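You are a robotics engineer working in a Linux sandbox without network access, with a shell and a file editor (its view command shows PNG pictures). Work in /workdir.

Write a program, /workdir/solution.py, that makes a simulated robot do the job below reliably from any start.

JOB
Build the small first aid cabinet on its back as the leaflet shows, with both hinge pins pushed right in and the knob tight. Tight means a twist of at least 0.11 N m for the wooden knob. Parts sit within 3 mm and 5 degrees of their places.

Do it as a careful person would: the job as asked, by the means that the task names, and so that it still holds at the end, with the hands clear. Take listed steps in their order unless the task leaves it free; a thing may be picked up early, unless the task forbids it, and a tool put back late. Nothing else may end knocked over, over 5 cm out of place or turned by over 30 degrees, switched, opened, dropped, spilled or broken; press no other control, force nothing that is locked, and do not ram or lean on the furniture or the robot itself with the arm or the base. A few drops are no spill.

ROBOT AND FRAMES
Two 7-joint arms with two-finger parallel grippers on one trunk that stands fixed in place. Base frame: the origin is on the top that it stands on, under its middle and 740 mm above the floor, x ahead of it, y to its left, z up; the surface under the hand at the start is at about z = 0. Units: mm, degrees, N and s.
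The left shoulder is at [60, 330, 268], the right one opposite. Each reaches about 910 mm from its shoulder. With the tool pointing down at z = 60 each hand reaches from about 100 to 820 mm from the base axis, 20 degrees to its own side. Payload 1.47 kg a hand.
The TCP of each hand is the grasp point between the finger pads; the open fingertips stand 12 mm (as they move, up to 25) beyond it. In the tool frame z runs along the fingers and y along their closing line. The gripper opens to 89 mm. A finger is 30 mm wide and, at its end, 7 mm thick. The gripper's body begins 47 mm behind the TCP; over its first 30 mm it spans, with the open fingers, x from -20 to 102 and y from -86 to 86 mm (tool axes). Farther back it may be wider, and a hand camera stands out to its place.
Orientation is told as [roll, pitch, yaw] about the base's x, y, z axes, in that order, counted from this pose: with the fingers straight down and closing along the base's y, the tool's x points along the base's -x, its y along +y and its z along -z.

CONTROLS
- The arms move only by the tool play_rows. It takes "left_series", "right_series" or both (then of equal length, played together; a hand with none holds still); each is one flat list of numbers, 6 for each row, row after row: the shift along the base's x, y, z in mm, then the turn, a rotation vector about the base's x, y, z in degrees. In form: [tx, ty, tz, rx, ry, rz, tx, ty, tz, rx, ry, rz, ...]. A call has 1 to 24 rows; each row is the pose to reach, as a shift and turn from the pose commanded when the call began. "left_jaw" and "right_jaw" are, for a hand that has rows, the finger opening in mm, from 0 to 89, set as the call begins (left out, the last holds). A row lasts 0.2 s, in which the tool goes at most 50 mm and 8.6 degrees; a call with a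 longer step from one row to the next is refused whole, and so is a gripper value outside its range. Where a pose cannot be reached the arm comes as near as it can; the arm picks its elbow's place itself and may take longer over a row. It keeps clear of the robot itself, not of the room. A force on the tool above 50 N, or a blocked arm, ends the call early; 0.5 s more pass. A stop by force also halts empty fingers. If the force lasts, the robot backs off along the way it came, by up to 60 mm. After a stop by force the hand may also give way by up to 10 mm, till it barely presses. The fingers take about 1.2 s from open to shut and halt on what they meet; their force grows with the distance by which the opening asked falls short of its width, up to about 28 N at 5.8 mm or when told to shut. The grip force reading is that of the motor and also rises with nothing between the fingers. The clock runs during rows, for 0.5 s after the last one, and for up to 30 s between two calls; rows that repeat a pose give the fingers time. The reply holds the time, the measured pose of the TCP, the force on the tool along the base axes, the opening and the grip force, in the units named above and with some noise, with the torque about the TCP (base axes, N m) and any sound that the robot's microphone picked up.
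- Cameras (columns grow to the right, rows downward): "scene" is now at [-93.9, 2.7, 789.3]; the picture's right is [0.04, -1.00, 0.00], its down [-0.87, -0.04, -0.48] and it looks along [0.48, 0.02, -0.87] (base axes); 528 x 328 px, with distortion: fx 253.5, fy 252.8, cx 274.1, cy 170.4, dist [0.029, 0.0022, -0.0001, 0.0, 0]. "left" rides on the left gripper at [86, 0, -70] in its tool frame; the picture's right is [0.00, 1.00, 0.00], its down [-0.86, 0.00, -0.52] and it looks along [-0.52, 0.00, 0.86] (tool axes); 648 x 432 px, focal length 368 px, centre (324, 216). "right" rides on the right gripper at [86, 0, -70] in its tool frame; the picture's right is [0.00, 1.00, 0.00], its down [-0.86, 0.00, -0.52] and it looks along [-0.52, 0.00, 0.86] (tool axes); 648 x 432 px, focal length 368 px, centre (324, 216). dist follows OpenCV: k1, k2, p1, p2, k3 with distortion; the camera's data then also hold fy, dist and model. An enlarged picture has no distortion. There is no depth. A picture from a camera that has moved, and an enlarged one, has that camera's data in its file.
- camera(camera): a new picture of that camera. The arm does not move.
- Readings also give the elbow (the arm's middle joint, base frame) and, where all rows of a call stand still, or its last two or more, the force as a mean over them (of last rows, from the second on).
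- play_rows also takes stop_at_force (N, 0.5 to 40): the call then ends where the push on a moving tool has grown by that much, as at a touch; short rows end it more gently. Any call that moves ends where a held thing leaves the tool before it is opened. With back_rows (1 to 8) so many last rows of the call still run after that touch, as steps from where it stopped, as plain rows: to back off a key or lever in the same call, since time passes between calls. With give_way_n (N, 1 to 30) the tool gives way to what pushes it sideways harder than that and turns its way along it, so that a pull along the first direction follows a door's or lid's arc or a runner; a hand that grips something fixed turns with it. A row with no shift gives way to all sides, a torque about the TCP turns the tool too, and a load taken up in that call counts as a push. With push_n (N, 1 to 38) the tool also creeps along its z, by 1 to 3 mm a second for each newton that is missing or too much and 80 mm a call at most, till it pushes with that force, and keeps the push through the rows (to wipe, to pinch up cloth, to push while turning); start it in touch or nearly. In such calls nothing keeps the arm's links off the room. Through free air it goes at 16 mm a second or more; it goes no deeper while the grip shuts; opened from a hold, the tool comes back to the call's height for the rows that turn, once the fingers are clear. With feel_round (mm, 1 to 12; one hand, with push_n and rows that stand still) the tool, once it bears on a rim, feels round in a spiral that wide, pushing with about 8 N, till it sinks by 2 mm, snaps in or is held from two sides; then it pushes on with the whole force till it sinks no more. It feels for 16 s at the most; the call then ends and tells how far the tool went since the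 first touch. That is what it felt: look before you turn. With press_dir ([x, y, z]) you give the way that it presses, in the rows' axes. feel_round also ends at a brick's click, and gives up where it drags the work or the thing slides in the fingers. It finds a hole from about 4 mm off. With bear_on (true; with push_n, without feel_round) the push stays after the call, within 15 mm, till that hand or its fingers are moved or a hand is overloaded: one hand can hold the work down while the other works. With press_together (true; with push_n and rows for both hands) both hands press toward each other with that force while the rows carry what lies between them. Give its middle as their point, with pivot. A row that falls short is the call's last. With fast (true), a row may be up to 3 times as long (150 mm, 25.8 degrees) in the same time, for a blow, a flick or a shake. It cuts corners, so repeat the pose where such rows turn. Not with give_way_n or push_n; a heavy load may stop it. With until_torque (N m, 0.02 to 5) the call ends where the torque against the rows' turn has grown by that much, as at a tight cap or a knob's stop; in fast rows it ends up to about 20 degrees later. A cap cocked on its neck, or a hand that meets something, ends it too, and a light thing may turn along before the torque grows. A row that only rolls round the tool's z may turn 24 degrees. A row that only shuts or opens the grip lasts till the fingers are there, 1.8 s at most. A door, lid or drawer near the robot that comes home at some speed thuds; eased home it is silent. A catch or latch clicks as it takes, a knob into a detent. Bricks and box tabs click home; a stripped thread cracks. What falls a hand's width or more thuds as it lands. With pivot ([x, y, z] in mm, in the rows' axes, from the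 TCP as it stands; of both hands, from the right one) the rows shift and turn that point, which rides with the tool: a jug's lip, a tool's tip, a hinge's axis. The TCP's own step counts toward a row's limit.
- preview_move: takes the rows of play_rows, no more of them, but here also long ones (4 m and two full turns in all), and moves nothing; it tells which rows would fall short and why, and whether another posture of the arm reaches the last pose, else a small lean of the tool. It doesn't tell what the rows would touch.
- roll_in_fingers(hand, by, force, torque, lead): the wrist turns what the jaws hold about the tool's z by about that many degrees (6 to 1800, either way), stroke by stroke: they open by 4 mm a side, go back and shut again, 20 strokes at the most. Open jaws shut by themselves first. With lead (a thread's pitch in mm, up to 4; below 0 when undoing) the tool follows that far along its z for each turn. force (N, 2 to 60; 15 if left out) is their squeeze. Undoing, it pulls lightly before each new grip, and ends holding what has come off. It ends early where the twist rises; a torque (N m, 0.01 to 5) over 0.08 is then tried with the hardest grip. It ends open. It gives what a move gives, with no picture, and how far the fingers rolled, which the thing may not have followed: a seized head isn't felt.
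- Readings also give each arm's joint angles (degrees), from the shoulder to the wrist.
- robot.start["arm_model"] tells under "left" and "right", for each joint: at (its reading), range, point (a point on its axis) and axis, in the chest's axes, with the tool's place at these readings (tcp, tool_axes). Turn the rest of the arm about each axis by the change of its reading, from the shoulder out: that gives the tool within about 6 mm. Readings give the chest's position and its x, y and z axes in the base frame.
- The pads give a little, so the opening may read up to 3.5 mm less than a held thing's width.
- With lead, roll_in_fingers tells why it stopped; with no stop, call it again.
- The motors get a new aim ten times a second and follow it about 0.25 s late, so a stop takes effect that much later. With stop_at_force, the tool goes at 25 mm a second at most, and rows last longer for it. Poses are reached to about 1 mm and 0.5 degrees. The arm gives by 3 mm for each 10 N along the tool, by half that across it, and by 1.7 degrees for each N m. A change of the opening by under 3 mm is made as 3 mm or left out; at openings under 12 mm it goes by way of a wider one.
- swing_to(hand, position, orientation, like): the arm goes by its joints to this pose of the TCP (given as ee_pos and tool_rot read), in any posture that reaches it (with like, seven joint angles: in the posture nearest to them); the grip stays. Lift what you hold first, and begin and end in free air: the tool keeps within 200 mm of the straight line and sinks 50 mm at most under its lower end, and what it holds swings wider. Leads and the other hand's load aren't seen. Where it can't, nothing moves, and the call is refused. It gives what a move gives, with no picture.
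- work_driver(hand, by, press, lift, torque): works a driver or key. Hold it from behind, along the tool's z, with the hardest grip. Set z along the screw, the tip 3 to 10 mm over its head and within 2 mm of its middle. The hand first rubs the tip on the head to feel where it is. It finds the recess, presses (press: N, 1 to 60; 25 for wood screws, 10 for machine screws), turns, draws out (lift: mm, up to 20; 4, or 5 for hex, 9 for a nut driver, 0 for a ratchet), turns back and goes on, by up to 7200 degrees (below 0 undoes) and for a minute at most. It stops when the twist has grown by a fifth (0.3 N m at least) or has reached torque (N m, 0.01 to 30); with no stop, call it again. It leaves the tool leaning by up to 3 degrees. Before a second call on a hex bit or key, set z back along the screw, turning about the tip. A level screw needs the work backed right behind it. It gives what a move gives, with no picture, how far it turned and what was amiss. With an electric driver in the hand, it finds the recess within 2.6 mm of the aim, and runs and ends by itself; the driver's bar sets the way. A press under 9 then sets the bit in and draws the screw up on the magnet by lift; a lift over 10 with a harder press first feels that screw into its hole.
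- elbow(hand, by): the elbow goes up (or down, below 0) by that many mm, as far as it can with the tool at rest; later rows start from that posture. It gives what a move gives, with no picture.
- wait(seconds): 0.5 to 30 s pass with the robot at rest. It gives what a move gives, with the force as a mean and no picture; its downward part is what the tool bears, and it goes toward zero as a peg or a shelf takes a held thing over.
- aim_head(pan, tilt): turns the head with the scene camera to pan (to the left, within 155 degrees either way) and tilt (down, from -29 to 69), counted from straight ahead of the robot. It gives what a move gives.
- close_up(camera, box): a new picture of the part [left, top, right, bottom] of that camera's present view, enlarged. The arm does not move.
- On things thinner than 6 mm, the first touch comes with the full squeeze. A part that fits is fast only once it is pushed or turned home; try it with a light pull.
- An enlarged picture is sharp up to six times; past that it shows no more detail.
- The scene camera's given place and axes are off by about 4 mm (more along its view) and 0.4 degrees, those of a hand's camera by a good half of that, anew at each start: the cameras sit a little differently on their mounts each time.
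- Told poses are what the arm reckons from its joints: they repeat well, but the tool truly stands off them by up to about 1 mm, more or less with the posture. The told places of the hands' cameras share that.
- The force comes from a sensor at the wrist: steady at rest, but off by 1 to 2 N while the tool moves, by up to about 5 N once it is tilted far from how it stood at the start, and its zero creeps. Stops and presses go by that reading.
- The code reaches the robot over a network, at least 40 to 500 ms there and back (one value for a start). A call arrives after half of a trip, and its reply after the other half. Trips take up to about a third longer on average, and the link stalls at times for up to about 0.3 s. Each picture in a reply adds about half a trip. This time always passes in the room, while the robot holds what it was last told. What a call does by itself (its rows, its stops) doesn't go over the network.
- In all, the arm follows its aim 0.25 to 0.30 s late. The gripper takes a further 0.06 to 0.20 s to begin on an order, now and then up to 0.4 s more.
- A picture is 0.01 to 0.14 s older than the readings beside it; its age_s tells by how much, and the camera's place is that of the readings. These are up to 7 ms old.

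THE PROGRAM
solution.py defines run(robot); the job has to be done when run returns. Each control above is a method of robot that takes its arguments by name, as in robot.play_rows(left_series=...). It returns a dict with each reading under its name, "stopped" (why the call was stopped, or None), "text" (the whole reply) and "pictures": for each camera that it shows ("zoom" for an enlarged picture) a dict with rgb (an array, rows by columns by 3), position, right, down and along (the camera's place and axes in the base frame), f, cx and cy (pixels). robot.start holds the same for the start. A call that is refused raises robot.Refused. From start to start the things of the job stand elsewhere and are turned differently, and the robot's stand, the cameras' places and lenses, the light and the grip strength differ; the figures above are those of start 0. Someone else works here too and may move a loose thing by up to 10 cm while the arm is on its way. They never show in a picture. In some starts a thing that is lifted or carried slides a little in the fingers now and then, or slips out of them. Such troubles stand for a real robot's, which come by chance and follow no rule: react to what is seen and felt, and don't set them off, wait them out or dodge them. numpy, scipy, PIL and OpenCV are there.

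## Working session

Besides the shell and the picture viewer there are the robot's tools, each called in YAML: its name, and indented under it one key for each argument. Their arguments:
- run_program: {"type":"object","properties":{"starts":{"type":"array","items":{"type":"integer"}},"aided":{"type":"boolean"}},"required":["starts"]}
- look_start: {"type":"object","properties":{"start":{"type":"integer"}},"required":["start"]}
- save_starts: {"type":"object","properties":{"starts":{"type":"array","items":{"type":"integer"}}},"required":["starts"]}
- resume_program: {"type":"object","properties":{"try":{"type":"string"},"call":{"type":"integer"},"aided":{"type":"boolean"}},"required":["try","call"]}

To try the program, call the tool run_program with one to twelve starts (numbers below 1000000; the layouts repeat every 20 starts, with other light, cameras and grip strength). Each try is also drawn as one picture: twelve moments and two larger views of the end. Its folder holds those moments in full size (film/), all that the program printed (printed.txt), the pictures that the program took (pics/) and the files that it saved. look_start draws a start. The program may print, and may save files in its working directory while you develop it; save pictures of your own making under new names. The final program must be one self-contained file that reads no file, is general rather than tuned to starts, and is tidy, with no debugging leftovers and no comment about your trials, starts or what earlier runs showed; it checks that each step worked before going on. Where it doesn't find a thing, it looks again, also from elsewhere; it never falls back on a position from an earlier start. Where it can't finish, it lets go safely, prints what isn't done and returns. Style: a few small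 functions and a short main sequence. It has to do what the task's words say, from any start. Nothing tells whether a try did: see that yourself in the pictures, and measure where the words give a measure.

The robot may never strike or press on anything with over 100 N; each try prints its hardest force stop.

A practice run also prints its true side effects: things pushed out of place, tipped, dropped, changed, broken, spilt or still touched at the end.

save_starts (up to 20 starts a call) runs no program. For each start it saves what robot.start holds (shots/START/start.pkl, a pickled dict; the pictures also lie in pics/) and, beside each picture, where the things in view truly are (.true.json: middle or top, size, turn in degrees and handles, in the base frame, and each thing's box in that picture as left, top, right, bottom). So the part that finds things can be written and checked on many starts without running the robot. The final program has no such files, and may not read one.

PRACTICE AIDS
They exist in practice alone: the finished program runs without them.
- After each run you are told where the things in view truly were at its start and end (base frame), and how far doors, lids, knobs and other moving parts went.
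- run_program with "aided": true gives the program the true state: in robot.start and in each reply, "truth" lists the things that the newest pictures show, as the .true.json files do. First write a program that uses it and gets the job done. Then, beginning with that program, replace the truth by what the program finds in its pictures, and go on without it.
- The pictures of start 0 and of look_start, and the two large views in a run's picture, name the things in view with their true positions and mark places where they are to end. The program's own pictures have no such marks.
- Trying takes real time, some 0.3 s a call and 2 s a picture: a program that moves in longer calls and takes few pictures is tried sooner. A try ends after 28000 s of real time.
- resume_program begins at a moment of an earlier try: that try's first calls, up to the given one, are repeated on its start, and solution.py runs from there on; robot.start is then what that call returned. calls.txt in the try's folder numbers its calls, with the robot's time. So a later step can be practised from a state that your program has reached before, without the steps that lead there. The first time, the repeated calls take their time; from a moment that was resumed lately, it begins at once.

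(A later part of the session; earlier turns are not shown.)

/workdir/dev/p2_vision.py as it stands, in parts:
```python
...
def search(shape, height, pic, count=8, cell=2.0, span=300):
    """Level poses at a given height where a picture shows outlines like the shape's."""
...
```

View /workdir/runs/030_start6/film.png

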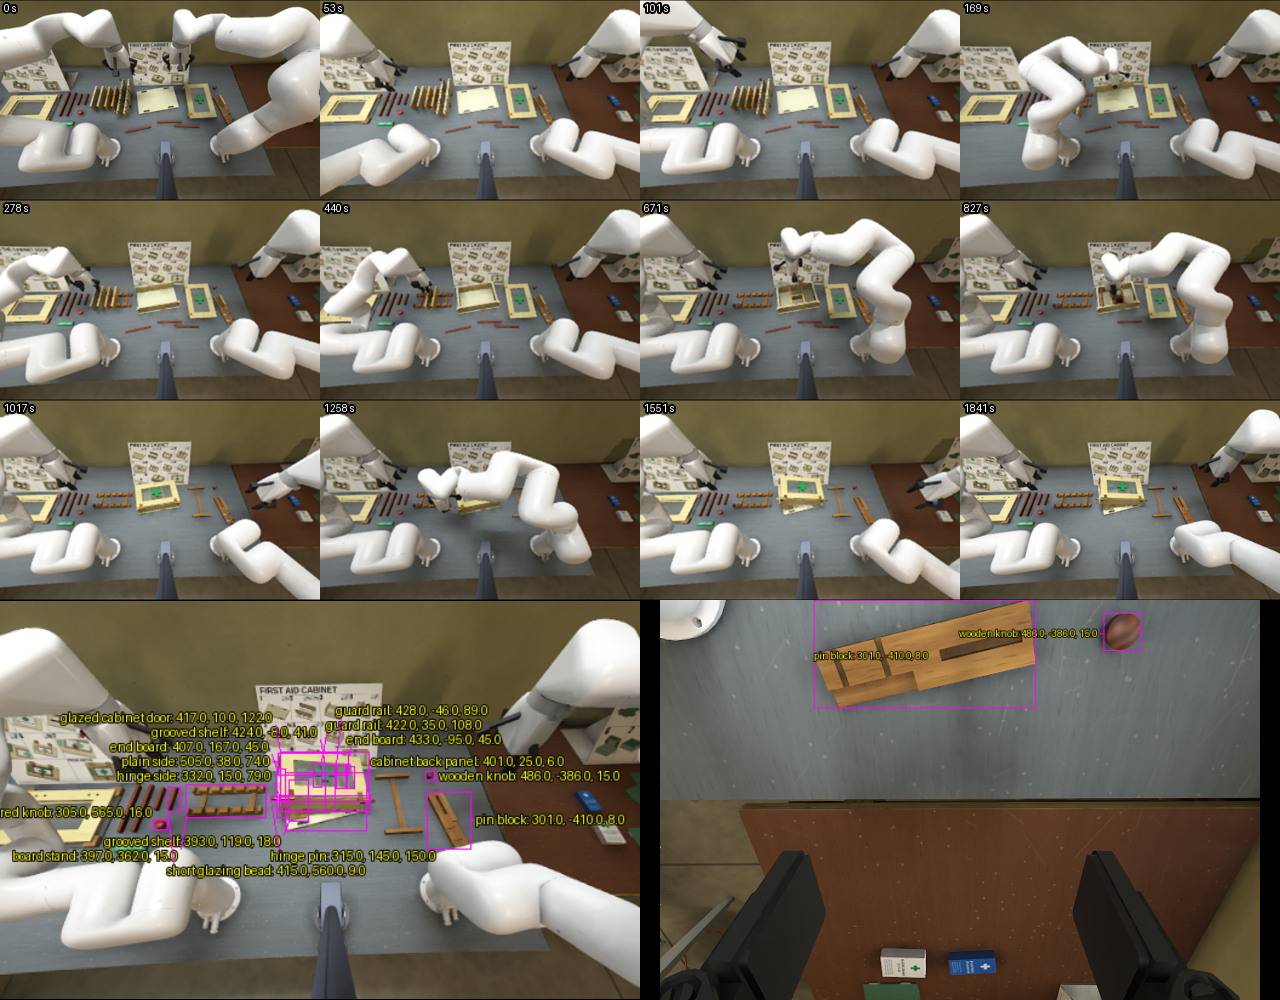

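```bash
cd /workdir/dev; W=190 ./lg 30 6 1040 1085 | grep -v cand; echo ......; W=190 ./lg 30 6 1120 1215 | grep -v cand
```

```text
 1042.3 r n=23 touch=4 goal [266.89 -335.6 137.82 -0.2 0.1 -78.1] err [-0.31 -0.02 -0.32 -0.1 0. 0.] F [0.1 -0.1 -0.1] M [0.02 0.01 0.01] w 12.0 q7 -67.4 
 1048.7 r n=23 touch=4 goal [308.83 -210.94 137.58 -0.15 0.1 -78.1] err [0.26 0.01 0.22 0.15 -0.2 0.1] F [-0.1 0. 0.3] M [0.01 -0.01 0.01] w 12.0 q7 -50.2 
 1055.1 r n=23 touch=4 goal [350.86 -86.59 137.66 0. 0.1 -78.1] err [0.29 -0.13 -0.16 0.2 0.3 -0.] F [0. 0.2 -0.2] M [-0.03 0. 0.01] w 12.0 q7 -49.9 
 1056.4 r n=2 touch=4 goal [349.96 -86.75 137.66 0. 0.1 -80.96] err [-0.32 -0.41 -0.06 -0. -0.5 -0.14] F [0.1 0.2 0.2] M [-0.02 0.02 0.01] w 12.0 q7 -46.8 
 1058.9 r n=7 touch=4 goal [326.43 -110.75 137.66 0. 0.1 -80.96] err [0.01 0.37 0.64 -0.4 0.2 -0.04] F [0.4 0.6 0.2] M [-0.09 0.05 0.01] w 12.0 q7 -43.4 
 1060.0 r n=1 {'right_jaw': 0.0} goal [326.8 -110.7 138.3 -0.4 0.3 -81.] err [0.03 0.2 0. -0. -0. 0.] F [0.3 0.6 0.] M [-0.08 0.05 0.01] w 12.0 q7 -43.4 
 1060.0 PIC 108 right [327. -110.7 138.3 -0.4 0.3 -81.]
 1060.0 INHAND hinge pin 108 [-13.6 0.2 -0.5] tilt 1
 1060.0 FIT refit joined pic 108 moved [2.19 0.96 -0.19 -0.02 0.03 -0.15] like 0.85 -> [400.2 49.1 11.53 -0.02 0.03 -81.11]
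 1063.6 r n=10 goal [336.63 -169.82 138.3 -0.4 0.3 -81.15] err [-0.47 -0.25 -0.6 -0. -0. 0.15] F [0.1 0.2 0.1] M [-0.02 0. 0.01] w 12.0 q7 -47.6 
 1066.8 r n=6 touch=5 goal [335.49 -164.93 103.66 0. 0.1 -81.11] err [0.13 0.4 0.04 0.5 0. 0.01] F [0.1 0. -0.1] M [0.01 0.01 0.01] w 12.0 q7 -46.6 
 1069.3 r n=8 touch=4 goal [333.58 -150.18 103.7 0.5 0.1 -81.1] err [0.11 -0.1 -0.1 -0.4 0.1 0.1] F [0.6 -0.1 0.] M [0.03 0.1 0.01] w 12.0 q7 -46.3 
 1069.3 PIC 109 right [333.5 -150.3 103.6 0.1 0.2 -81.]
 1069.3 INHAND hinge pin 109 [-13.1 0.4 0.3] tilt 1
 1069.3 FIT refit joined pic 109 moved [-0.22 0. 0.04 -0.01 -0. 0.] like 0.79 -> [400.17 49.32 11.75 -0.01 -0. -81.11]
 1069.3 offset hinge pin [28.42 0.29 -0.03 0.1 0.1 0.11] fit_pin
 1072.5 r n=8 touch=4 goal [331.18 -135.48 103.6 0.1 0.2 -81.] err [0.46 0.25 0. -0.1 0. 0.] F [-0.1 0.4 0.1] M [-0.04 0.01 0.01] w 12.0 q7 -45.7 
 1072.5 PIC 110 right [331.5 -135.9 103.6 -0. 0.2 -81.]
 1072.5 INHAND hinge pin 110 [-13.7 0.5 0.3] tilt 1
 1072.5 FIT refit joined pic 110 moved [0.03 0. -0.13 -0. 0. 0.] like 0.81 -> [400.17 49.29 11.58 -0. 0. -81.11]
 1072.5 offset hinge pin [13.86 0.5 -0.03 -0. 0.1 0.11] fit_pin
 1075.8 r n=8 touch=4 goal [329.18 -121.08 103.6 -0. 0.2 -81.] err [0.77 -0.41 -0.1 0.1 -0.1 0.] F [0.3 -0.9 0.] M [0.01 0.02 0.01] w 12.0 q7 -45.0 STOP8 by as much as was asked; the command
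 1075.8 PIC 111 right [328.9 -121.9 103.5 0.1 0.1 -81.]
 1075.8 INHAND hinge pin 111 [-12.8 -0. 0.4] tilt 1
 1075.8 FIT refit joined pic 111 moved [-0.56 -0. -0.3 0.01 0.01 -0.] like 0.80 -> [400.08 49.84 11.41 0.01 0.01 -81.11]
 1075.8 offset hinge pin [0.22 0.14 -0.16 0.1 0. 0.11] fit_pin
 1075.8 >> check right hinge pin
 1078.0 r n=1 {'right_jaw': 20.0} goal [328.9 -121.9 103.5 0.1 0.1 -81.] err [0. 0. -0. -0.1 -0. -0.1] F [0.1 0.1 0.1] M [0. 0.01 0.] w 20.5 q7 -45.1 
 1080.2 r n=6 goal [328.9 -121.9 163.5 -0. 0.1 -81.1] err [0.07 -0.21 0.5 0.1 0.1 -0.] F [0.5 0.1 0.] M [0. 0.07 0.] w 20.5 q7 -43.1 
 1081.9 r n=1 {'right_jaw': 60.0} goal [328.7 -122. 164. 0.1 0.2 -81.1] err [0.1 -0.02 -0.2 -0. -0.1 0.] F [0.5 0.1 0.2] M [0. 0.07 0.] w 59.5 q7 -43.1 
 1083.6 r n=4 goal [387.98 -112.82 183.9 0.1 0.1 -81.1] err [-0.64 -0.08 -0.21 -0.1 -0. 0.] F [0.1 0.1 0.1] M [0. 0.02 0.01] w 59.5 q7 -51.8 
 1083.6 PIC 112 right [387.8 -112.2 183.7 -0. 0.1 -81.1]
 1083.6 FIT refit joined pic 112 moved [-0.13 0.11 -0.22 -0. 0.03 -0.2] like 0.85 -> [400.17 49.99 11.5 -0. 0.03 -81.32]
 1083.6 FIT check PIN pic 112 moved [-0.81 0.7 -0.67 0. -0.02 -0.37] like 0.57 -> [326. -102.15 83.04 0. -0.02 -81.69]
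 1083.6 LIKE PIN 112 0.63
......
 1122.1 r n=23 touch=4 goal [297.01 -323.3 137.59 -0.13 0.03 -78.4] err [0.4 0.42 0.51 -0.07 0.07 0.] F [0.4 0.3 -0.2] M [-0.04 0.06 0.01] w 11.5 q7 -57.8 
 1128.5 r n=23 touch=4 goal [326.34 -196.73 137.72 -0.09 -0.01 -78.4] err [-0.12 -0.42 -0.62 0.29 -0.09 -0.] F [-0.2 0.2 -0.3] M [-0.03 -0.04 0.01] w 11.5 q7 -39.8 
 1134.1 r n=20 touch=4 goal [351.25 -87.17 137.39 0. -0.1 -78.4] err [-0.15 0.08 0.51 0.2 -0. 0.1] F [0.3 0.7 0.] M [-0.11 0.03 0.01] w 11.5 q7 -36.5 
 1139.6 r n=23 touch=4 goal [346.71 -61.68 137.54 0.06 -0.1 151.82] err [-0.14 0.07 -0.23 -0.16 -0. 0.18] F [0.2 0.4 0.3] M [-0.03 0.02 0.01] w 11.5 q7 79.3 
 1142.5 r n=10 touch=4 goal [344.83 -51.32 137.39 -0. -0.1 98.68] err [-0.05 0.24 -0.49 -0.1 -0.1 -0.28] F [0.3 0.1 -0.1] M [-0.01 0.04 0.01] w 11.5 q7 131.9 
 1148.9 r n=23 touch=4 goal [310.96 73.76 137.16 -0.05 -0.15 98.55] err [0.09 -0.36 -0.16 -0.05 -0.05 -0.05] F [0.2 0.6 -0.1] M [-0.07 0.02 0.01] w 11.5 q7 134.5 
 1154.6 r n=20 touch=4 goal [281.91 181.86 137.39 -0. -0.1 98.68] err [0.32 0.46 0.71 -0.1 -0.1 -0.18] F [0. 0.5 -0.2] M [-0.07 0. 0.] w 11.5 q7 137.9 
 1155.7 r n=1 {'right_jaw': 0.0} goal [281.4 182.1 138.1 -0.1 -0.2 98.5] err [-0.21 -0.07 0. 0. -0. -0.] F [-0.1 0.5 -0.2] M [-0.07 -0.01 0.] w 11.5 q7 137.9 
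 1155.7 PIC 115 right [281.5 181.9 138.1 -0.1 -0.2 98.5]
 1155.7 INHAND hinge pin 115 [-13.2 -0.8 -0.4] tilt 9
 1155.7 FIT refit joined pic 115 moved [-0.2 -1.6 -0.21 0.01 -0.04 0.01] like 0.72 -> [398.56 49.94 11.5 0.01 -0.04 -81.3]
 1159.3 r n=10 goal [270.99 239.36 138.1 -0.1 -0.2 98.51] err [0.33 -0.06 -0.2 0.1 0.2 0.19] F [0.4 0.3 -0.3] M [-0.03 0.06 0.01] w 11.5 q7 140.4 
 1162.5 r n=6 touch=5 goal [272.25 234.18 103.39 0. -0.1 98.7] err [-0.42 -0.9 -0.18 -0. 0.2 0.1] F [-0.1 0.7 0.2] M [-0.09 -0.02 0.01] w 11.5 q7 139.2 
 1165.0 r n=8 touch=4 goal [275.47 219.07 103.2 0. 0.1 98.8] err [0.61 0.48 0.2 0. 0. -0.1] F [-0.6 0.6 0.1] M [-0.09 0.02 -0.02] w 11.5 q7 138.6 
 1165.0 PIC 116 right [274.9 219.6 103.4 0. 0.1 98.7]
 1165.0 INHAND hinge pin 116 [-13.7 -0.3 0.2] tilt 9
 1165.0 FIT refit joined pic 116 moved [0.24 -0. 0.1 0. 0. 0.] like 0.89 -> [398.6 49.7 11.82 0. 0. -81.3]
 1165.0 offset hinge pin [28.37 -0.42 0.08 -0. 0.2 0.] fit_pin
 1168.2 r n=8 touch=4 goal [277.17 204.77 103.4 0. 0.1 98.7] err [-0.29 -0.09 -0.2 -0. -0. 0.1] F [-0.8 0.3 0.4] M [-0.07 0.04 -0.02] w 11.5 q7 137.9 
 1168.2 PIC 117 right [277.3 204.5 103.2 0. 0.1 98.8]
 1168.2 INHAND hinge pin 117 [-13.6 0.2 0.4] tilt 9
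 1168.2 FIT refit joined pic 117 moved [0.06 0. -0.12 0. -0. 0.] like 0.83 -> [398.6 49.64 11.59 0. -0. -81.3]
 1168.2 offset hinge pin [13.14 -0.54 -0.12 -0. 0.2 0.1] fit_pin
 1171.3 r n=8 touch=4 goal [279.57 189.67 103.2 0. 0.1 98.8] err [2.74 0.55 0.4 -0. -0.1 0.1] F [-0.4 0.5 -0.2] M [-0.12 0.05 -0.01] w 11.5 q7 136.6 STOP8 by as much as was asked; the comman
 1171.3 PIC 118 right [278.6 192.3 103.6 0. 0. 98.9]
 1171.3 INHAND hinge pin 118 [-13.5 -0.5 0.] tilt 9
 1171.3 FIT refit joined pic 118 moved [1.04 -0.02 -0.32 0.03 -0. 0.01] like 0.76 -> [398.75 48.62 11.4 0.03 -0. -81.29]
 1171.3 offset hinge pin [1.97 -0.05 0.25 -0. 0.1 0.19] fit_pin
 1173.7 r n=4 touch=4 goal [279.35 187.39 103.6 0. 0. 98.9] err [4.52 0.36 0.1 -0.1 -0.3 0.2] F [-0.7 0.5 0.4] M [-0.13 0. 0.] w 11.5 q7 136.4 STOP4 by as much as was asked; the commanded po
 1173.7 PIC 119 right [278.3 191.8 103.7 -0.1 -0.3 99.1]
 1173.7 INHAND hinge pin 119 [-13.2 -0.7 0.1] tilt 9
 1173.7 FIT refit joined pic 119 moved [0.68 -0. -0.1 0. -0. 0.] like 0.68 -> [398.85 47.94 11.62 0. -0. -81.29]
 1173.7 offset hinge pin [2.3 0.23 0.25 -0.1 -0.2 0.39] fit_pin
 1177.5 r n=11 touch=15 goal [271.39 236.97 103.7 -0.1 -0.3 99.1] err [-0.15 0.12 0.3 -0. -0.1 -0.] F [0.2 0.2 -0.1] M [0. 0.03 0.] w 11.5 q7 138.8 
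 1180.0 r n=8 touch=15 goal [271.3 236.8 138.68 -0.1 -0.4 99.1] err [0.44 -0.37 -0.39 0. 0. -0.] F [0.1 0.3 -0.1] M [-0.03 0.01 0.01] w 11.5 q7 139.8 
 1183.1 r n=10 goal [280.03 180.01 138.1 -0.1 -0.2 98.52] err [0.01 0.12 0.5 0.1 0.2 0.18] F [0.3 0.5 0.2] M [-0.06 0.04 0.01] w 11.5 q7 138.3 
 1184.2 r n=1 {'right_jaw': 0.0} goal [279.9 180. 138.6 0. 0. 98.7] err [0.11 0.08 0.1 0. 0. 0.] F [0.4 0.6 0.2] M [-0.08 0.05 0.01] w 11.5 q7 138.3 
 1184.2 PIC 120 right [279.8 180.1 138.7 0. 0. 98.7]
 1184.2 INHAND hinge pin 120 [-14.3 -0.3 -0.1] tilt 9
 1184.2 FIT refit joined pic 120 moved [-0.84 -0. -0.19 -0.01 -0.03 0.56] like 0.72 -> [398.72 48.77 11.53 -0.01 -0.03 -80.73]
 1187.8 r n=10 goal [269.26 236.91 138.1 -0.1 -0.2 99.09] err [-0.27 0.31 -0.3 -0. -0.2 -0.39] F [0.3 0.9 -0.2] M [-0.12 0.04 0.01] w 11.5 q7 140.8 
 1190.9 r n=6 touch=5 goal [270.57 231.74 104.79 0. -0.1 99.27] err [-0.25 -0.69 -0.59 0. -0.1 0.03] F [0.5 0.9 0.3] M [-0.12 0.08 0.01] w 11.5 q7 138.1 
 1193.5 r n=8 touch=4 goal [273.72 216.8 104.2 0. -0.2 99.3] err [0.71 0. -0. 0. -0.1 -0.] F [-0.1 0.7 -0.3] M [-0.08 0.01 0.] w 11.5 q7 137.4 
 1193.5 PIC 121 right [273.6 217.5 104.2 -0. -0.3 99.3]
 1193.5 INHAND hinge pin 121 [-13.8 -0.2 0.6] tilt 10
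 1193.5 FIT refit joined pic 121 moved [0.68 -0. 0.08 0.01 0. 0.] like 0.89 -> [398.83 48.1 11.8 0.01 0. -80.73]
 1193.5 offset hinge pin [29.21 -0.72 0.75 0. -0.2 0.03] fit_pin
 1197.4 r n=8 touch=4 goal [276.02 202.7 104.2 -0. -0.3 99.3] err [0.06 0.31 0.1 0. 0. 0.] F [-0.5 0.6 -1.4] M [-0.04 -0.03 0.] w 11.5 q7 136.7 
 1197.4 PIC 122 right [275.7 202.7 104.3 -0. -0.3 99.3]
 1197.4 INHAND hinge pin 122 [-14. -0.1 0.5] tilt 10
 1197.4 FIT refit joined pic 122 moved [-0.21 -0.01 -0.23 0.01 -0. 0.] like 0.91 -> [398.79 48.31 11.49 0.01 -0. -80.72]
 1197.4 offset hinge pin [14.07 -0.42 0.85 0. -0.2 0.02] fit_pin
 1200.7 r n=8 touch=4 goal [278.12 187.9 104.3 -0. -0.3 99.3] err [2.26 0.15 0.19 0. 0. 0.] F [-0.3 1.6 -2.] M [-0.05 0.02 0.01] w 11.5 q7 136.3 STOP8 by as much as was asked; the commanded 
 1200.7 PIC 123 right [277.6 190.1 104.5 -0. -0.3 99.3]
 1200.7 INHAND hinge pin 123 [-13.4 -0.3 0.3] tilt 10
 1200.7 FIT refit joined pic 123 moved [0.61 -0.01 -0.33 0.02 -0. 0.01] like 0.75 -> [398.87 47.71 11.39 0.02 -0. -80.72]
 1200.7 offset hinge pin [1.94 -0.3 1.05 0. -0.2 0.02] fit_pin
 1203.2 r n=4 touch=4 goal [278.4 185.22 104.5 -0. -0.3 99.3] err [2.92 1.24 0.68 0. -0.3 0.2] F [-0.3 0.6 -2.3] M [-0.02 0. 0.02] w 11.5 q7 136.0 STOP4 by as much as was asked; the commande
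 1203.2 PIC 124 right [276.7 187.9 105.2 -0. -0.6 99.5]
 1203.2 INHAND hinge pin 124 [-13.3 -0.1 -0.3] tilt 10
 1203.2 FIT refit joined pic 124 moved [1.39 0.01 0.11 -0.01 0. -0.] like 0.56 -> [399.1 46.33 11.82 -0.01 0. -80.72]
 1203.2 offset hinge pin [1.42 0.89 1.66 0. -0.5 0.22] fit_pin
 1207.0 r n=11 touch=15 goal [269.2 233.88 105.2 -0. -0.6 99.5] err [0.84 -0.65 0.69 -0.1 -0. 0.] F [-0.2 0.5 0.2] M [-0.06 -0.03 0.01] w 11.5 q7 138.5 
 1209.5 r n=8 touch=15 goal [269.7 234.8 140.58 -0.1 -0.6 99.5] err [-0.51 0.59 0.22 0. -0. 0.] F [-0.5 0.6 -0.3] M [-0.07 -0.08 0.01] w 11.5 q7 139.6 
 1212.4 r n=10 goal [278.95 177.2 138.1 -0.1 -0.2 99.1] err [-0.35 -0.29 -0.5 0.1 0. -0.1] F [0.3 0.8 0.4] M [-0.11 0.04 0.01] w 11.5 q7 137.9 
 1213.6 r n=1 {'right_jaw': 0.0} goal [279.3 176.9 137.6 0. -0.2 99.] err [0.11 0.08 -0.1 0. 0. -0.] F [0.3 0.9 0.4] M [-0.13 0.04 0.01] w 11.5 q7 137.9 
 1213.6 PIC 125 right [279.2 177. 137.5 0. -0.2 99.]
 1213.6 INHAND hinge pin 125 [-13.3 -0.9 -0.8] tilt 11
 1213.6 FIT refit joined pic 125 moved [-0.88 -1.02 -0.14 -0.01 -0.03 -0.01] like 0.66 -> [397.96 47.03 11.57 -0.01 -0.03 -80.73]
```

```bash
cd /workdir/dev; for s in 0 4 9 17 1 6; do echo == $s; grep -E "offset hinge pin|>> take.*pin|TROUBLE|INHAND hinge pin|FIT refit" ../runs/030_start$s/log.txt | sed 's/  */ /g; s/\[ /[/g; s/^ //' | python3 -c "
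import sys,re
on=False; out=[]; last=''
for l in sys.stdin:
    t=l.split()[0]
    if 'take' in l: on=True; out.append('\n'+t+' '+l.split()[3]+':')
    elif 'TROUBLE' in l:
        if on: out.append('!'+l.split('TROUBLE')[1].strip()[:22])
    elif 'INHAND' in l: ih=re.search(r'\[(.*)\]',l)[1].split()
    elif 'offset' in l and on and 'fit_pin' in l:
        v=re.search(r'\[(.*)\]',l)[1].split(); out.append('%.1f'%float(v[0])+('(%s,%s)'%(ih[0],ih[2]) if float(v[0])<4 or float(v[0])>35 else ''))
print(' '.join(out)[:1500])
"; done
```

```text
== 0

1224.4 right: 28.2 13.4 0.4(-13.2,0.4) 
1291.7 right: !the fingers met someth 
1313.8 right: 28.4 13.4 1.0(-12.1,0.6) !the cabinet does not s !the knob slipped out o !no knob is to be seen !no knob is to be seen !no knob is to be seen !no knob is to be seen !no knob is to be seen !no knob is to be seen !no knob is to be seen
== 4

1049.5 right: 27.8 12.2 1.4(-12.1,0.) 1.5(-11.7,-0.5) 28.0 21.9 20.8 20.1 40.0(-11.9,-1.2) 38.7(-11.4,0.1) 23.5 8.5 1.1(-11.7,0.1) 0.7(-12.1,0.3) !no hand can bring the  
1192.8 right: 29.1 14.1 2.6(-13.3,-1.3) 2.6(-12.4,-0.4) 29.1 19.1 17.2 15.0 15.0 40.5(-12.9,-1.5) 40.1(-12.6,-1.6) 28.6 14.1 1.9(-12.4,-1.) 2.4(-13.4,-0.9) 27.8 12.8 1.4(-13.1,-0.8) 2.6(-12.7,-0.5) 41.2(-12.5,0.1) 41.4(-13.2,-0.9) 29.1 14.6 3.5(-13.,0.5) 2.6(-12.8,0.7) 28.2 12.9 10.0 5.5 4.6 28.1 12.5 2.9(-12.7,3.) 3.5(-13.4,2.6) 28.8 14.1 1.7(-12.9,2.7) 0.4(-13.3,2.6) -0.8(-12.7,2.6) -1.3(-12.8,2.6) !the cabinet does not s !the knob slipped out o !no knob is to be seen !no knob is to be seen !no knob is to be seen !no knob is to be seen !the cabinet does not s !no knob is to be seen !no knob is to be seen
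== 9

824.6 right: 28.5 13.7 1.4(-12.8,0.2) 1.8(-12.5,0.2) 28.4 13.8 1.4(-12.3,-1.1) 1.5(-12.1,-0.9) 29.0 13.9 6.4 1.3(-12.8,0.8) 1.3(-12.7,0.9) 28.6 13.7 2.2(-12.3,0.6) 2.2(-12.8,0.6) 27.9 13.4 3.1(-12.1,0.4) 3.8(-12.2,0.2) 41.3(-12.,0.2) 40.5(-12.7,0.5) 28.6 15.1 11.9 12.2 40.2(-12.9,1.4) 40.4(-12.,1.8) 28.9 13.3 8.0 7.9 28.0 13.2 1.8(-12.1,3.1) 1.6(-12.3,3.) !the pin does not go in 
1091.7 right: 28.5 12.9 -0.7(-10.9,-0.2) -0.7(-10.3,-0.2) 29.3 14.1 0.1(-10.3,-0.5) -0.3(-10.5,-0.9) 27.8 12.8 0.2(-10.5,0.3) 
1203.4 right: !the fingers met someth 
1224.2 right: 28.4 13.9 2.3(-13.,-0.5) 0.5(-13.1,-0.2) 0.1(-13.,-0.7) 29.0 13.8 2.1(-13.4,0.1) 0.3(-12.7,-0.1) -0.4(-13.1,0.) 28.7 13.9 2.6(-12.5,0.9) 2.3(-12.6,0.6) 29.0 13.9 2.6(-12.8,-0.3) 2.9(-12.3,-0.1) 29.1 14.0 1.8(-13.4,-0.1) 1.4(-12.9,-0.3) 29.2 19.0 18.8 30.0 19.8 17.5 16.2 17.2 34.0 31.7 30.9 !the cabinet is not to  
1578.6 right: !the fingers missed the 
1606.5 right: !the fingers missed the 
1632.5 right: !the fingers missed the 
1657.7 right: !the fingers missed the 
1680.9 right: !the fingers missed the 
1711.0 right: !the fingers missed the !the fingers missed the
== 17

853.2 right: 28.5 13.7 0.1(-10.8,-0.1) 0.7(-10.6,-0.) 
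920.4 right: 29.0 14.1 -0.0(-11.9,0.4) -0.5(-11.6,0.) 29.0 14.2 -0.5(-11.3,0.) -1.0(-11.8,-0.1) 28.3 13.3 -1.0(-11.4,0.9) -1.4(-11.7,1.1) !the right hand does no !no knob is to be seen !no knob is to be seen !no knob is to be seen !no knob is to be seen !no knob is to be seen !no knob is to be seen !no knob is to be seen !no knob is to be seen !the right hand does no
== 1

858.1 right: 27.8 13.3 -0.8(-12.3,0.7) 0.0(-11.9,0.7) 
926.7 right: 28.2 13.3 0.6(-12.7,0.) -0.5(-12.9,0.6) -0.7(-12.8,0.9) 28.4 14.5 1.1(-12.2,0.8) -0.2(-12.5,0.1) -0.7(-13.,0.3) 28.7 13.3 1.4(-11.9,1.3) 1.4(-12.2,1.1) 28.2 13.0 0.5(-12.5,0.2) -0.1(-12.5,0.3) 28.9 13.4 0.5(-12.2,0.6) !the cabinet does not s !the cabinet does not s !the cabinet does not s !the cabinet does not s !the cabinet does not s !the cabinet does not s !the fingers missed the !no knob is to be seen !no knob is to be seen
== 6

1015.3 right: 28.4 13.9 0.2(-12.8,0.4) 
1095.2 right: 28.4 13.1 2.0(-13.5,0.) 2.3(-13.2,0.1) 29.2 14.1 1.9(-13.4,0.3) 1.4(-13.3,-0.3) 41.8(-12.6,-0.8) 41.2(-13.4,-0.7) 28.9 14.6 2.9(-13.1,0.8) 2.5(-13.9,-0.2) 28.6 14.0 2.3(-13.5,0.2) 2.7(-13.8,0.1) 42.0(-13.9,-0.1) 40.7(-14.2,0.3) 40.0(-13.7,0.5) 28.0 14.3 2.2(-13.1,1.3) 1.3(-14.2,1.1) !the hinge pin slipped  !no hinge pin is to be  !no hinge pin is to be  !no hinge pin is to be  !no hinge pin is to be  !no hinge pin is to be  !no hinge pin is to be  !no hinge pin is to be  !no hinge pin is to be 
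```

```bash
cd /workdir/dev; W=190 ./lg 30 0 1400 1580 | grep -v cand | grep -vE "r n=23 touch" | cut -c1-175
```

```text
 1401.8 r n=3 goal [478.6 -422.26 238.38 0. 21. -180.] err [0.2 1.34 -1.08 -0.2 0.1 0.] F [-0.2 -0.6 -0.6] M [0.06 -0.05 0.04] w 88.4 q7 -33.6 
 1401.8 PIC 134 right [478.8 -423.6 237.3 -0.2 21.1 180.]
 1401.8 >> take right knob
 1406.1 r n=14 goal [587.03 -271.5 190. 0. 0. -90.] err [-0.6 -0.43 0.3 0.2 -0.2 0.1] F [0.1 -0.1 -0.5] M [0. 0.03 0.02] w 88.4 q7 -73.6 
 1407.7 r n=5 goal [587.03 -271.5 104. 0. 0. -90.] err [-0. -0.03 -0.1 0.2 -0.2 0.] F [0.2 0. -0.4] M [-0.01 0.05 0.02] w 88.4 q7 -68.9 
 1409.4 r n=1 {'right_jaw': 40.0} goal [587. -271.5 103.9 0.2 -0.2 -90.] err [0.7 -0. -0.1 0. 0.4 -0.] F [0.2 -0.2 -0.4] M [0.01 0.05 0.01] w 39.9 q7 -69.3 
 1409.4 PIC 135 right [587. -272.2 103.8 0.2 0.2 -90.]
 1409.4 FIT straddle KNOB pic 135 moved [-0.22 0.44 -0.04 -0. -0. -0.] like 0.98 -> [586.59 -291.72 29.96 -0. -0. 90.]
 1410.8 r n=3 goal [586.59 -291.72 93.96 0. 0. -90.] err [-0.32 0.61 0.44 -0.1 0. -0.2] F [0.4 0.1 -0.4] M [-0.03 0.06 0.02] w 39.9 q7 -70.3 
 1413.8 r n=12 touch=6 goal [587.2 -291.4 39.4 -0.1 0. -90.2] err [0.4 -0.6 -0.3 -0. 0.2 0.1] F [-0.5 -1. 0.4] M [0.13 -0.02 0.06] w 39.9 q7 -65.5 
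 1415.3 r n=1 {'right_jaw': 0.0} goal [586.6 -291.8 39.1 -0.1 0.2 -90.1] err [0.2 0.1 0.3 0.1 -0.2 -0.] F [-0.3 -1.5 0.9] M [0.17 0. 0.04] w 29.7 q7 -65.3 
 1420.8 r n=21 touch=15 goal [586.7 -292. 156.33 0. 0. -90.1] err [-0.3 0.1 0.27 -0. -0.3 -0.] F [0.3 0. -0.5] M [-0.02 0.06 0.01] w 29.7 q7 -72.5 
 1437.5 r n=16 touch=4 goal [457.85 36.13 156.33 0. 0. -90.1] err [-0.27 -0.75 -0.13 -0. -0.3 -0.] F [0.2 -0.2 -0.5] M [0.01 0.04 0.02] w 29.7 q7 -23.2 
 1441.2 r n=15 touch=4 goal [457.57 36.37 156.33 0. 0. -171.42] err [-0.14 -0.01 0.27 0.1 -0.2 0.02] F [0.2 -0.2 -0.4] M [0.01 0.05 0.01] w 29.7 q7 56.8 
 1441.2 >> insert right
 1442.0 r n=1 {'right_jaw': 0.0} goal [457.7 36.4 156.6 0.1 -0.2 -171.4] err [-0. -0. -0.1 -0. 0. -0.] F [0.2 -0.2 -0.5] M [0.02 0.04 0.01] w 29.7 q7 56.8 
 1442.0 PIC 136 right [457.7 36.4 156.5 0.1 -0.2 -171.4]
 1442.0 INHAND knob 136 [0.2 0.6 -15.1] tilt 0
 1442.0 FIT refit joined pic 136 moved [-0.19 -0.17 0.46 0.02 -0.04 -0.23] like 0.40 -> [387.21 38.36 11.35 0.02 -0.04 -91.65]
 1443.2 r n=1 goal [457.7 36.4 190. 0.1 -0.2 -171.4] err [-0.66 1.01 0. -0.1 0. 0.] F [0.1 -0.4 -0.5] M [0.04 0.02 0.01] w 29.7 q7 55.3 
 1446.5 r n=13 goal [389.52 56.3 405.56 0. 21. -90.] err [-0.54 -0.72 -0.27 0.04 0.3 -0.09] F [0.8 -1.5 -0.6] M [0.22 0.13 0.06] w 29.7 q7 -16.1 
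 1447.7 r n=3 goal [389.52 56.3 405.56 0. 21. -90.] err [0.32 -0.22 -0.26 -0.01 -0.2 0.28] F [0.7 -1.3 -0.5] M [0.18 0.11 0.05] w 29.7 q7 -16.7 
 1447.7 PIC 137 right [389.3 56.1 405.2 0.1 20.8 -89.7]
 1447.7 INHAND knob 137 [0.2 0.3 -14.5] tilt 21
 1455.5 r n=13 goal [405.15 36.04 405.56 0. 21. -180.] err [-0.63 0.14 0.66 -0.16 0.2 -0.09] F [-0.1 -0.6 -0.8] M [0.06 -0.04 0.05] w 29.7 q7 63.9 
 1456.7 r n=3 goal [405.15 36.04 405.56 0. 21. -180.] err [0.14 -0.06 -0.22 -0.2 0.2 0.] F [-0.2 -0.8 -0.8] M [0.09 -0.05 0.06] w 29.7 q7 63.9 
 1456.7 PIC 138 right [405.1 36.1 405.3 -0.2 21.2 180.]
 1456.7 INHAND knob 138 [-0.4 -0.2 -15.5] tilt 21
 1464.0 r n=13 goal [389.52 -53.7 405.56 0. 21. -90.] err [-0.08 -0.42 0.23 0.27 -0.4 -0.19] F [0.5 -0.9 -0.5] M [0.15 0.09 0.03] w 29.7 q7 -15.9 
 1465.3 r n=3 goal [389.52 -53.7 405.56 0. 21. -90.] err [0.06 -0.12 -0.14 0.13 0. 0.19] F [0.7 -1.4 -0.7] M [0.22 0.11 0.05] w 29.7 q7 -16.3 
 1465.3 PIC 139 right [389.4 -53.7 405.4 0.2 21. -89.8]
 1465.3 INHAND knob 139 [0.7 0.5 -15.] tilt 21
 1472.7 r n=13 goal [457.65 36.08 190. 0.1 -0.2 -171.51] err [-1.01 0.33 -0.5 -0.2 0.2 -0.09] F [0. -0.1 -0.5] M [0.01 0.02 0.02] w 29.0 q7 57.7 
 1473.9 r n=3 goal [457.65 36.08 156.9 0.1 -0.2 -171.51] err [0.97 -0.67 0.29 0.2 -0.1 0.01] F [0.1 0. -0.4] M [-0.02 0.03 0.02] w 29.0 q7 59.4 
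 1474.8 r n=1 {'right_jaw': 0.0} goal [456.6 36.6 157.2 0.3 -0.3 -171.5] err [-0.01 -0.1 0.1 -0. -0. 0.] F [0.2 -0.1 -0.5] M [-0.01 0.04 0.02] w 29.0 q7 59.4 
 1474.8 PIC 140 right [456.6 36.7 157.3 0.3 -0.3 -171.5]
 1474.8 INHAND knob 140 [0.3 0.4 -13.9] tilt 0
 1474.8 FIT refit joined pic 140 moved [-0.27 -0.18 -0.09 0.01 -0.04 -0.03] like 0.40 -> [387.16 38.25 11.11 0.01 -0.04 -91.56]
 1476.0 r n=1 goal [456.6 36.7 190. 0.3 -0.3 -171.5] err [-0.38 0.86 -0.5 -0.1 -0. -0.1] F [0.1 0. -0.5] M [-0.02 0.02 0.02] w 29.0 q7 57.9 
 1479.2 r n=13 goal [389.47 56.2 405.86 0. 21. -90.] err [-0.64 0.33 1.08 -0.11 -0.1 0.28] F [0.8 -1.4 -0.7] M [0.2 0.11 0.05] w 29.0 q7 -13.8 
 1480.5 r n=3 goal [389.47 56.2 405.86 0. 21. -90.] err [-0.07 -0.37 -0.95 0.21 -0.1 -0.28] F [0.7 -1.4 -0.7] M [0.21 0.11 0.05] w 29.0 q7 -13.2 
 1480.5 PIC 141 right [389.1 56.6 405. 0.1 20.9 -90.3]
 1480.5 INHAND knob 141 [-0.3 0.2 -14.1] tilt 21
 1487.8 r n=13 goal [405.1 35.93 405.86 0. 21. -180.] err [-0.21 0.73 0.28 -0.26 0.4 -0.09] F [-0.2 -0.8 -1.1] M [0.09 -0.06 0.06] w 29.0 q7 65.7 
 1489.1 r n=3 goal [405.1 35.93 405.86 0. 21. -180.] err [-0.19 -0.87 0.5 0.23 -0.1 0.19] F [-0.1 -0.5 -1.] M [0.05 -0.05 0.04] w 29.0 q7 64.6 
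 1489.1 PIC 142 right [405.1 36.8 406.4 0.3 20.9 -179.8]
 1489.1 INHAND knob 142 [-0.9 0.3 -14.3] tilt 21
 1496.5 r n=13 goal [389.47 -53.8 405.86 0. 21. -90.] err [0.38 -0.27 -0.45 -0.06 0. -0.09] F [0.5 -1.3 -0.7] M [0.19 0.08 0.04] w 29.0 q7 -13.9 
 1497.8 r n=3 goal [389.47 -53.8 405.86 0. 21. -90.] err [0.07 0.63 0.07 -0.03 -0.1 -0.19] F [0.5 -1.3 -0.7] M [0.19 0.09 0.04] w 29.0 q7 -14.0 
 1497.8 PIC 143 right [390.1 -53.9 405.9 -0.1 20.9 -90.2]
 1497.8 INHAND knob 143 [0.2 0.1 -14.2] tilt 21
 1505.1 r n=12 goal [457.71 36.41 190. 0.1 -0.2 -171.46] err [0.73 -0.61 -0. 0. 0. 0.46] F [-0.2 -0.1 -0.5] M [0. -0.01 0.02] w 29.0 q7 59.6 
 1506.3 r n=3 goal [457.71 36.41 157.08 0.1 -0.2 -171.46] err [0.01 0.62 0.41 -0. 0.1 -0.04] F [0. -0.1 -0.5] M [0. 0.01 0.02] w 29.0 q7 61.4 
 1506.3 TROUBLE the cabinet does not show from close by
 1510.2 r n=16 touch=15 goal [457.8 35.8 227.5 0.1 -0.1 -171.5] err [-0.59 0.09 -0.2 -0. 0. -0.] F [0. -0.2 -0.6] M [0. 0.01 0.01] w 29.0 q7 58.4 
 1513.2 r n=12 goal [586.7 -292. 190. 0. 0. -90.1] err [-0.1 -0.2 0.1 0.1 -0.3 -0.3] F [-0.1 -0.3 -0.4] M [0.02 0.01 0.01] w 29.0 q7 -48.7 
 1514.9 r n=5 goal [586.7 -292. 84.4 0. 0. -90.1] err [0.1 -0.2 -0.2 -0. 0.2 0.1] F [0. -0.2 -0.6] M [0.01 0.02 0.02] w 29.0 q7 -46.0 
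 1517.8 r n=11 touch=5 goal [586.5 -292.1 34.2 0. 0.2 -90.] err [-0.12 0.3 4.4 0.1 0.1 -0.] F [-0.5 -0.4 0.5] M [0.01 0.03 0.02] w 29.0 q7 -44.7 STOP11 by as much as was asked
 1518.8 r n=1 {'right_jaw': 38.0} goal [586.8 -292. 38.6 0.1 0.3 -90.] err [0. -0. -0.1 0. 0. -0.] F [0.1 -0.3 -0.4] M [0.02 0.03 0.02] w 38.0 q7 -44.7 
 1520.5 r n=5 goal [586.8 -292. 98.5 0.1 0.3 -90.] err [-0.3 -0. -0.1 0. 0. -0.] F [0.1 -0.2 -0.4] M [0.02 0.03 0.01] w 38.0 q7 -46.7 
 1521.7 r n=3 goal [586.8 -291.7 190. 0.1 0.3 -90.] err [-0. 0.2 0.5 0.1 0.1 -0.] F [0.1 -0.1 -0.6] M [-0.01 0.03 0.02] w 38.0 q7 -50.0 
 1522.9 r n=3 goal [586.8 -291.7 190. 0.1 0.3 -90.] err [-0. 0.1 0.1 0. 0. -0.] F [0.1 -0.2 -0.5] M [0.01 0.02 0.02] w 38.0 q7 -50.1 
 1524.2 l n=3 goal [330.3 438.8 300.3 -0.1 -0.1 89.9] err [0. 0. 0. 0. 0. 0.] F [0.4 -0.3 -1.] M [0.09 0.05 -0.01] w 60.1 q7 -91.1 
 1524.2 >> find right knob
 1525.8 r n=1 {'right_jaw': 89.0} goal [586.9 -291.7 190.1 0.1 0.3 -90.] err [0. 0.1 -0. 0. 0. -0.] F [0. -0.2 -0.5] M [0.01 0.02 0.02] w 88.8 q7 -50.0 
 1529.4 r n=14 goal [478.6 -422.26 238.38 0. 21. -180.] err [0.67 0.24 -0.36 -0.3 -0.1 -0.] F [-0.2 -0.9 -0.7] M [0.1 -0.04 0.06] w 88.8 q7 26.4 
 1530.6 r n=3 goal [478.6 -422.26 238.38 0. 21. -180.] err [-0.69 0.64 -0.45 0.09 -0.1 0.28] F [-0.1 -0.7 -0.8] M [0.06 -0.05 0.05] w 88.8 q7 26.5 
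 1530.6 PIC 144 right [479.4 -422.9 238.2 0.2 20.9 -179.7]
 1530.6 >> take right knob
 1534.7 r n=14 goal [587.26 -271.41 190. 0. 0. -90.] err [-0.01 -0.26 0.4 0. 0.2 -0.4] F [-0.1 0. -0.5] M [-0.02 0. 0.01] w 88.8 q7 -48.1 
 1536.3 r n=5 goal [587.26 -271.41 104.01 0. 0. -90.] err [-0.41 -0.36 -0.51 -0.1 0.2 0.1] F [0. -0.2 -0.5] M [0.01 0.02 0.02] w 88.8 q7 -45.3 
 1538.0 r n=1 {'right_jaw': 40.0} goal [586.9 -271. 103.5 -0.1 0.2 -89.9] err [-0. 0. 0. -0. -0. 0.] F [0. -0.3 -0.4] M [0.02 0.02 0.02] w 40.3 q7 -45.3 
 1538.0 PIC 145 right [586.9 -271. 103.5 -0.1 0.2 -89.9]
 1538.0 FIT straddle KNOB pic 145 moved [0.19 0.63 -0.03 0. -0. 0.] like 0.98 -> [586.63 -291.22 29.98 0. -0. 90.]
 1539.4 r n=3 goal [586.63 -291.22 93.98 0. 0. -90.] err [-0.12 0.27 0.82 0. -0.3 0.1] F [0. -0.2 -0.2] M [0. 0.02 0.02] w 40.3 q7 -46.8 
 1542.5 r n=12 touch=6 goal [586.9 -291.1 39.8 -0. -0.3 -89.9] err [-0.2 -0.2 -0.6 0. 0.2 0.1] F [-0.2 -0.7 0.2] M [0.1 -0.01 0.03] w 40.3 q7 -45.0 
 1543.9 r n=1 {'right_jaw': 0.0} goal [586.7 -290.9 39.2 -0. -0.1 -89.8] err [-0.1 -0.1 0. 0. -0. 0.] F [-0.3 -0.2 -0.3] M [0.03 -0.02 0.03] w 29.0 q7 -45.0 
 1549.5 r n=21 touch=15 goal [586.6 -290.8 156.6 -0. -0.1 -89.8] err [0.7 -0.2 0.1 -0. -0.1 -0.1] F [0.1 -0.2 -0.7] M [0.01 0.04 0.01] w 29.0 q7 -49.0 
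 1566.2 r n=16 touch=4 goal [457.86 36.84 156.6 -0. -0.1 -89.8] err [-0.06 0.54 -0. -0. -0.1 -0.1] F [0.1 -0.2 -0.5] M [0. 0.03 0.01] w 29.0 q7 -13.7 
 1569.9 r n=15 touch=4 goal [458.28 36.48 156.6 0. -0.1 -171.48] err [0.38 0.03 -0. 0.3 -0.2 0.08] F [0. -0.2 -0.4] M [0.01 0.02 0.02] w 29.0 q7 61.0 
 1569.9 >> insert right
 1570.7 r n=1 {'right_jaw': 0.0} goal [457.9 36.4 156.6 0.3 -0.3 -171.4] err [-0.2 0.03 0. -0. 0. -0.] F [0. -0.2 -0.3] M [0.01 0.03 0.02] w 29.0 q7 60.9 
 1570.7 PIC 146 right [458.1 36.4 156.6 0.3 -0.3 -171.4]
 1570.7 INHAND knob 146 [-0.6 -0.1 -15.4] tilt 0
 1570.7 FIT refit joined pic 146 moved [-0.1 -0.24 0.04 0. -0.03 -0.13] like 0.40 -> [387.15 38.36 11.42 0. -0.03 -91.62]
 1572.0 r n=1 goal [458.1 36.4 190. 0.3 -0.3 -171.4] err [0.15 -0.33 0.2 -0.1 0.2 -0.] F [0.1 0. -0.4] M [-0.02 0.04 0.02] w 29.0 q7 59.6 
 1575.4 r n=13 goal [389.46 56.31 406.04 0. 21. -90.] err [0.74 0.34 0.03 0.04 -0. -0.09] F [0.4 -1.4 -0.6] M [0.2 0.09 0.04] w 29.0 q7 -11.5 
 1576.6 r n=3 goal [389.46 56.31 406.04 0. 21. -90.] err [-0.04 0.24 -0.17 0.07 0. -0.19] F [0.7 -1.5 -0.4] M [0.2 0.12 0.05] w 29.0 q7 -11.4 
 1576.6 PIC 147 right [389.7 56.4 405.9 0. 21. -90.2]
 1576.6 INHAND knob 147 [0.2 0.7 -15.2] tilt 21
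 1576.6 TROUBLE the knob slipped out of the fingers
```

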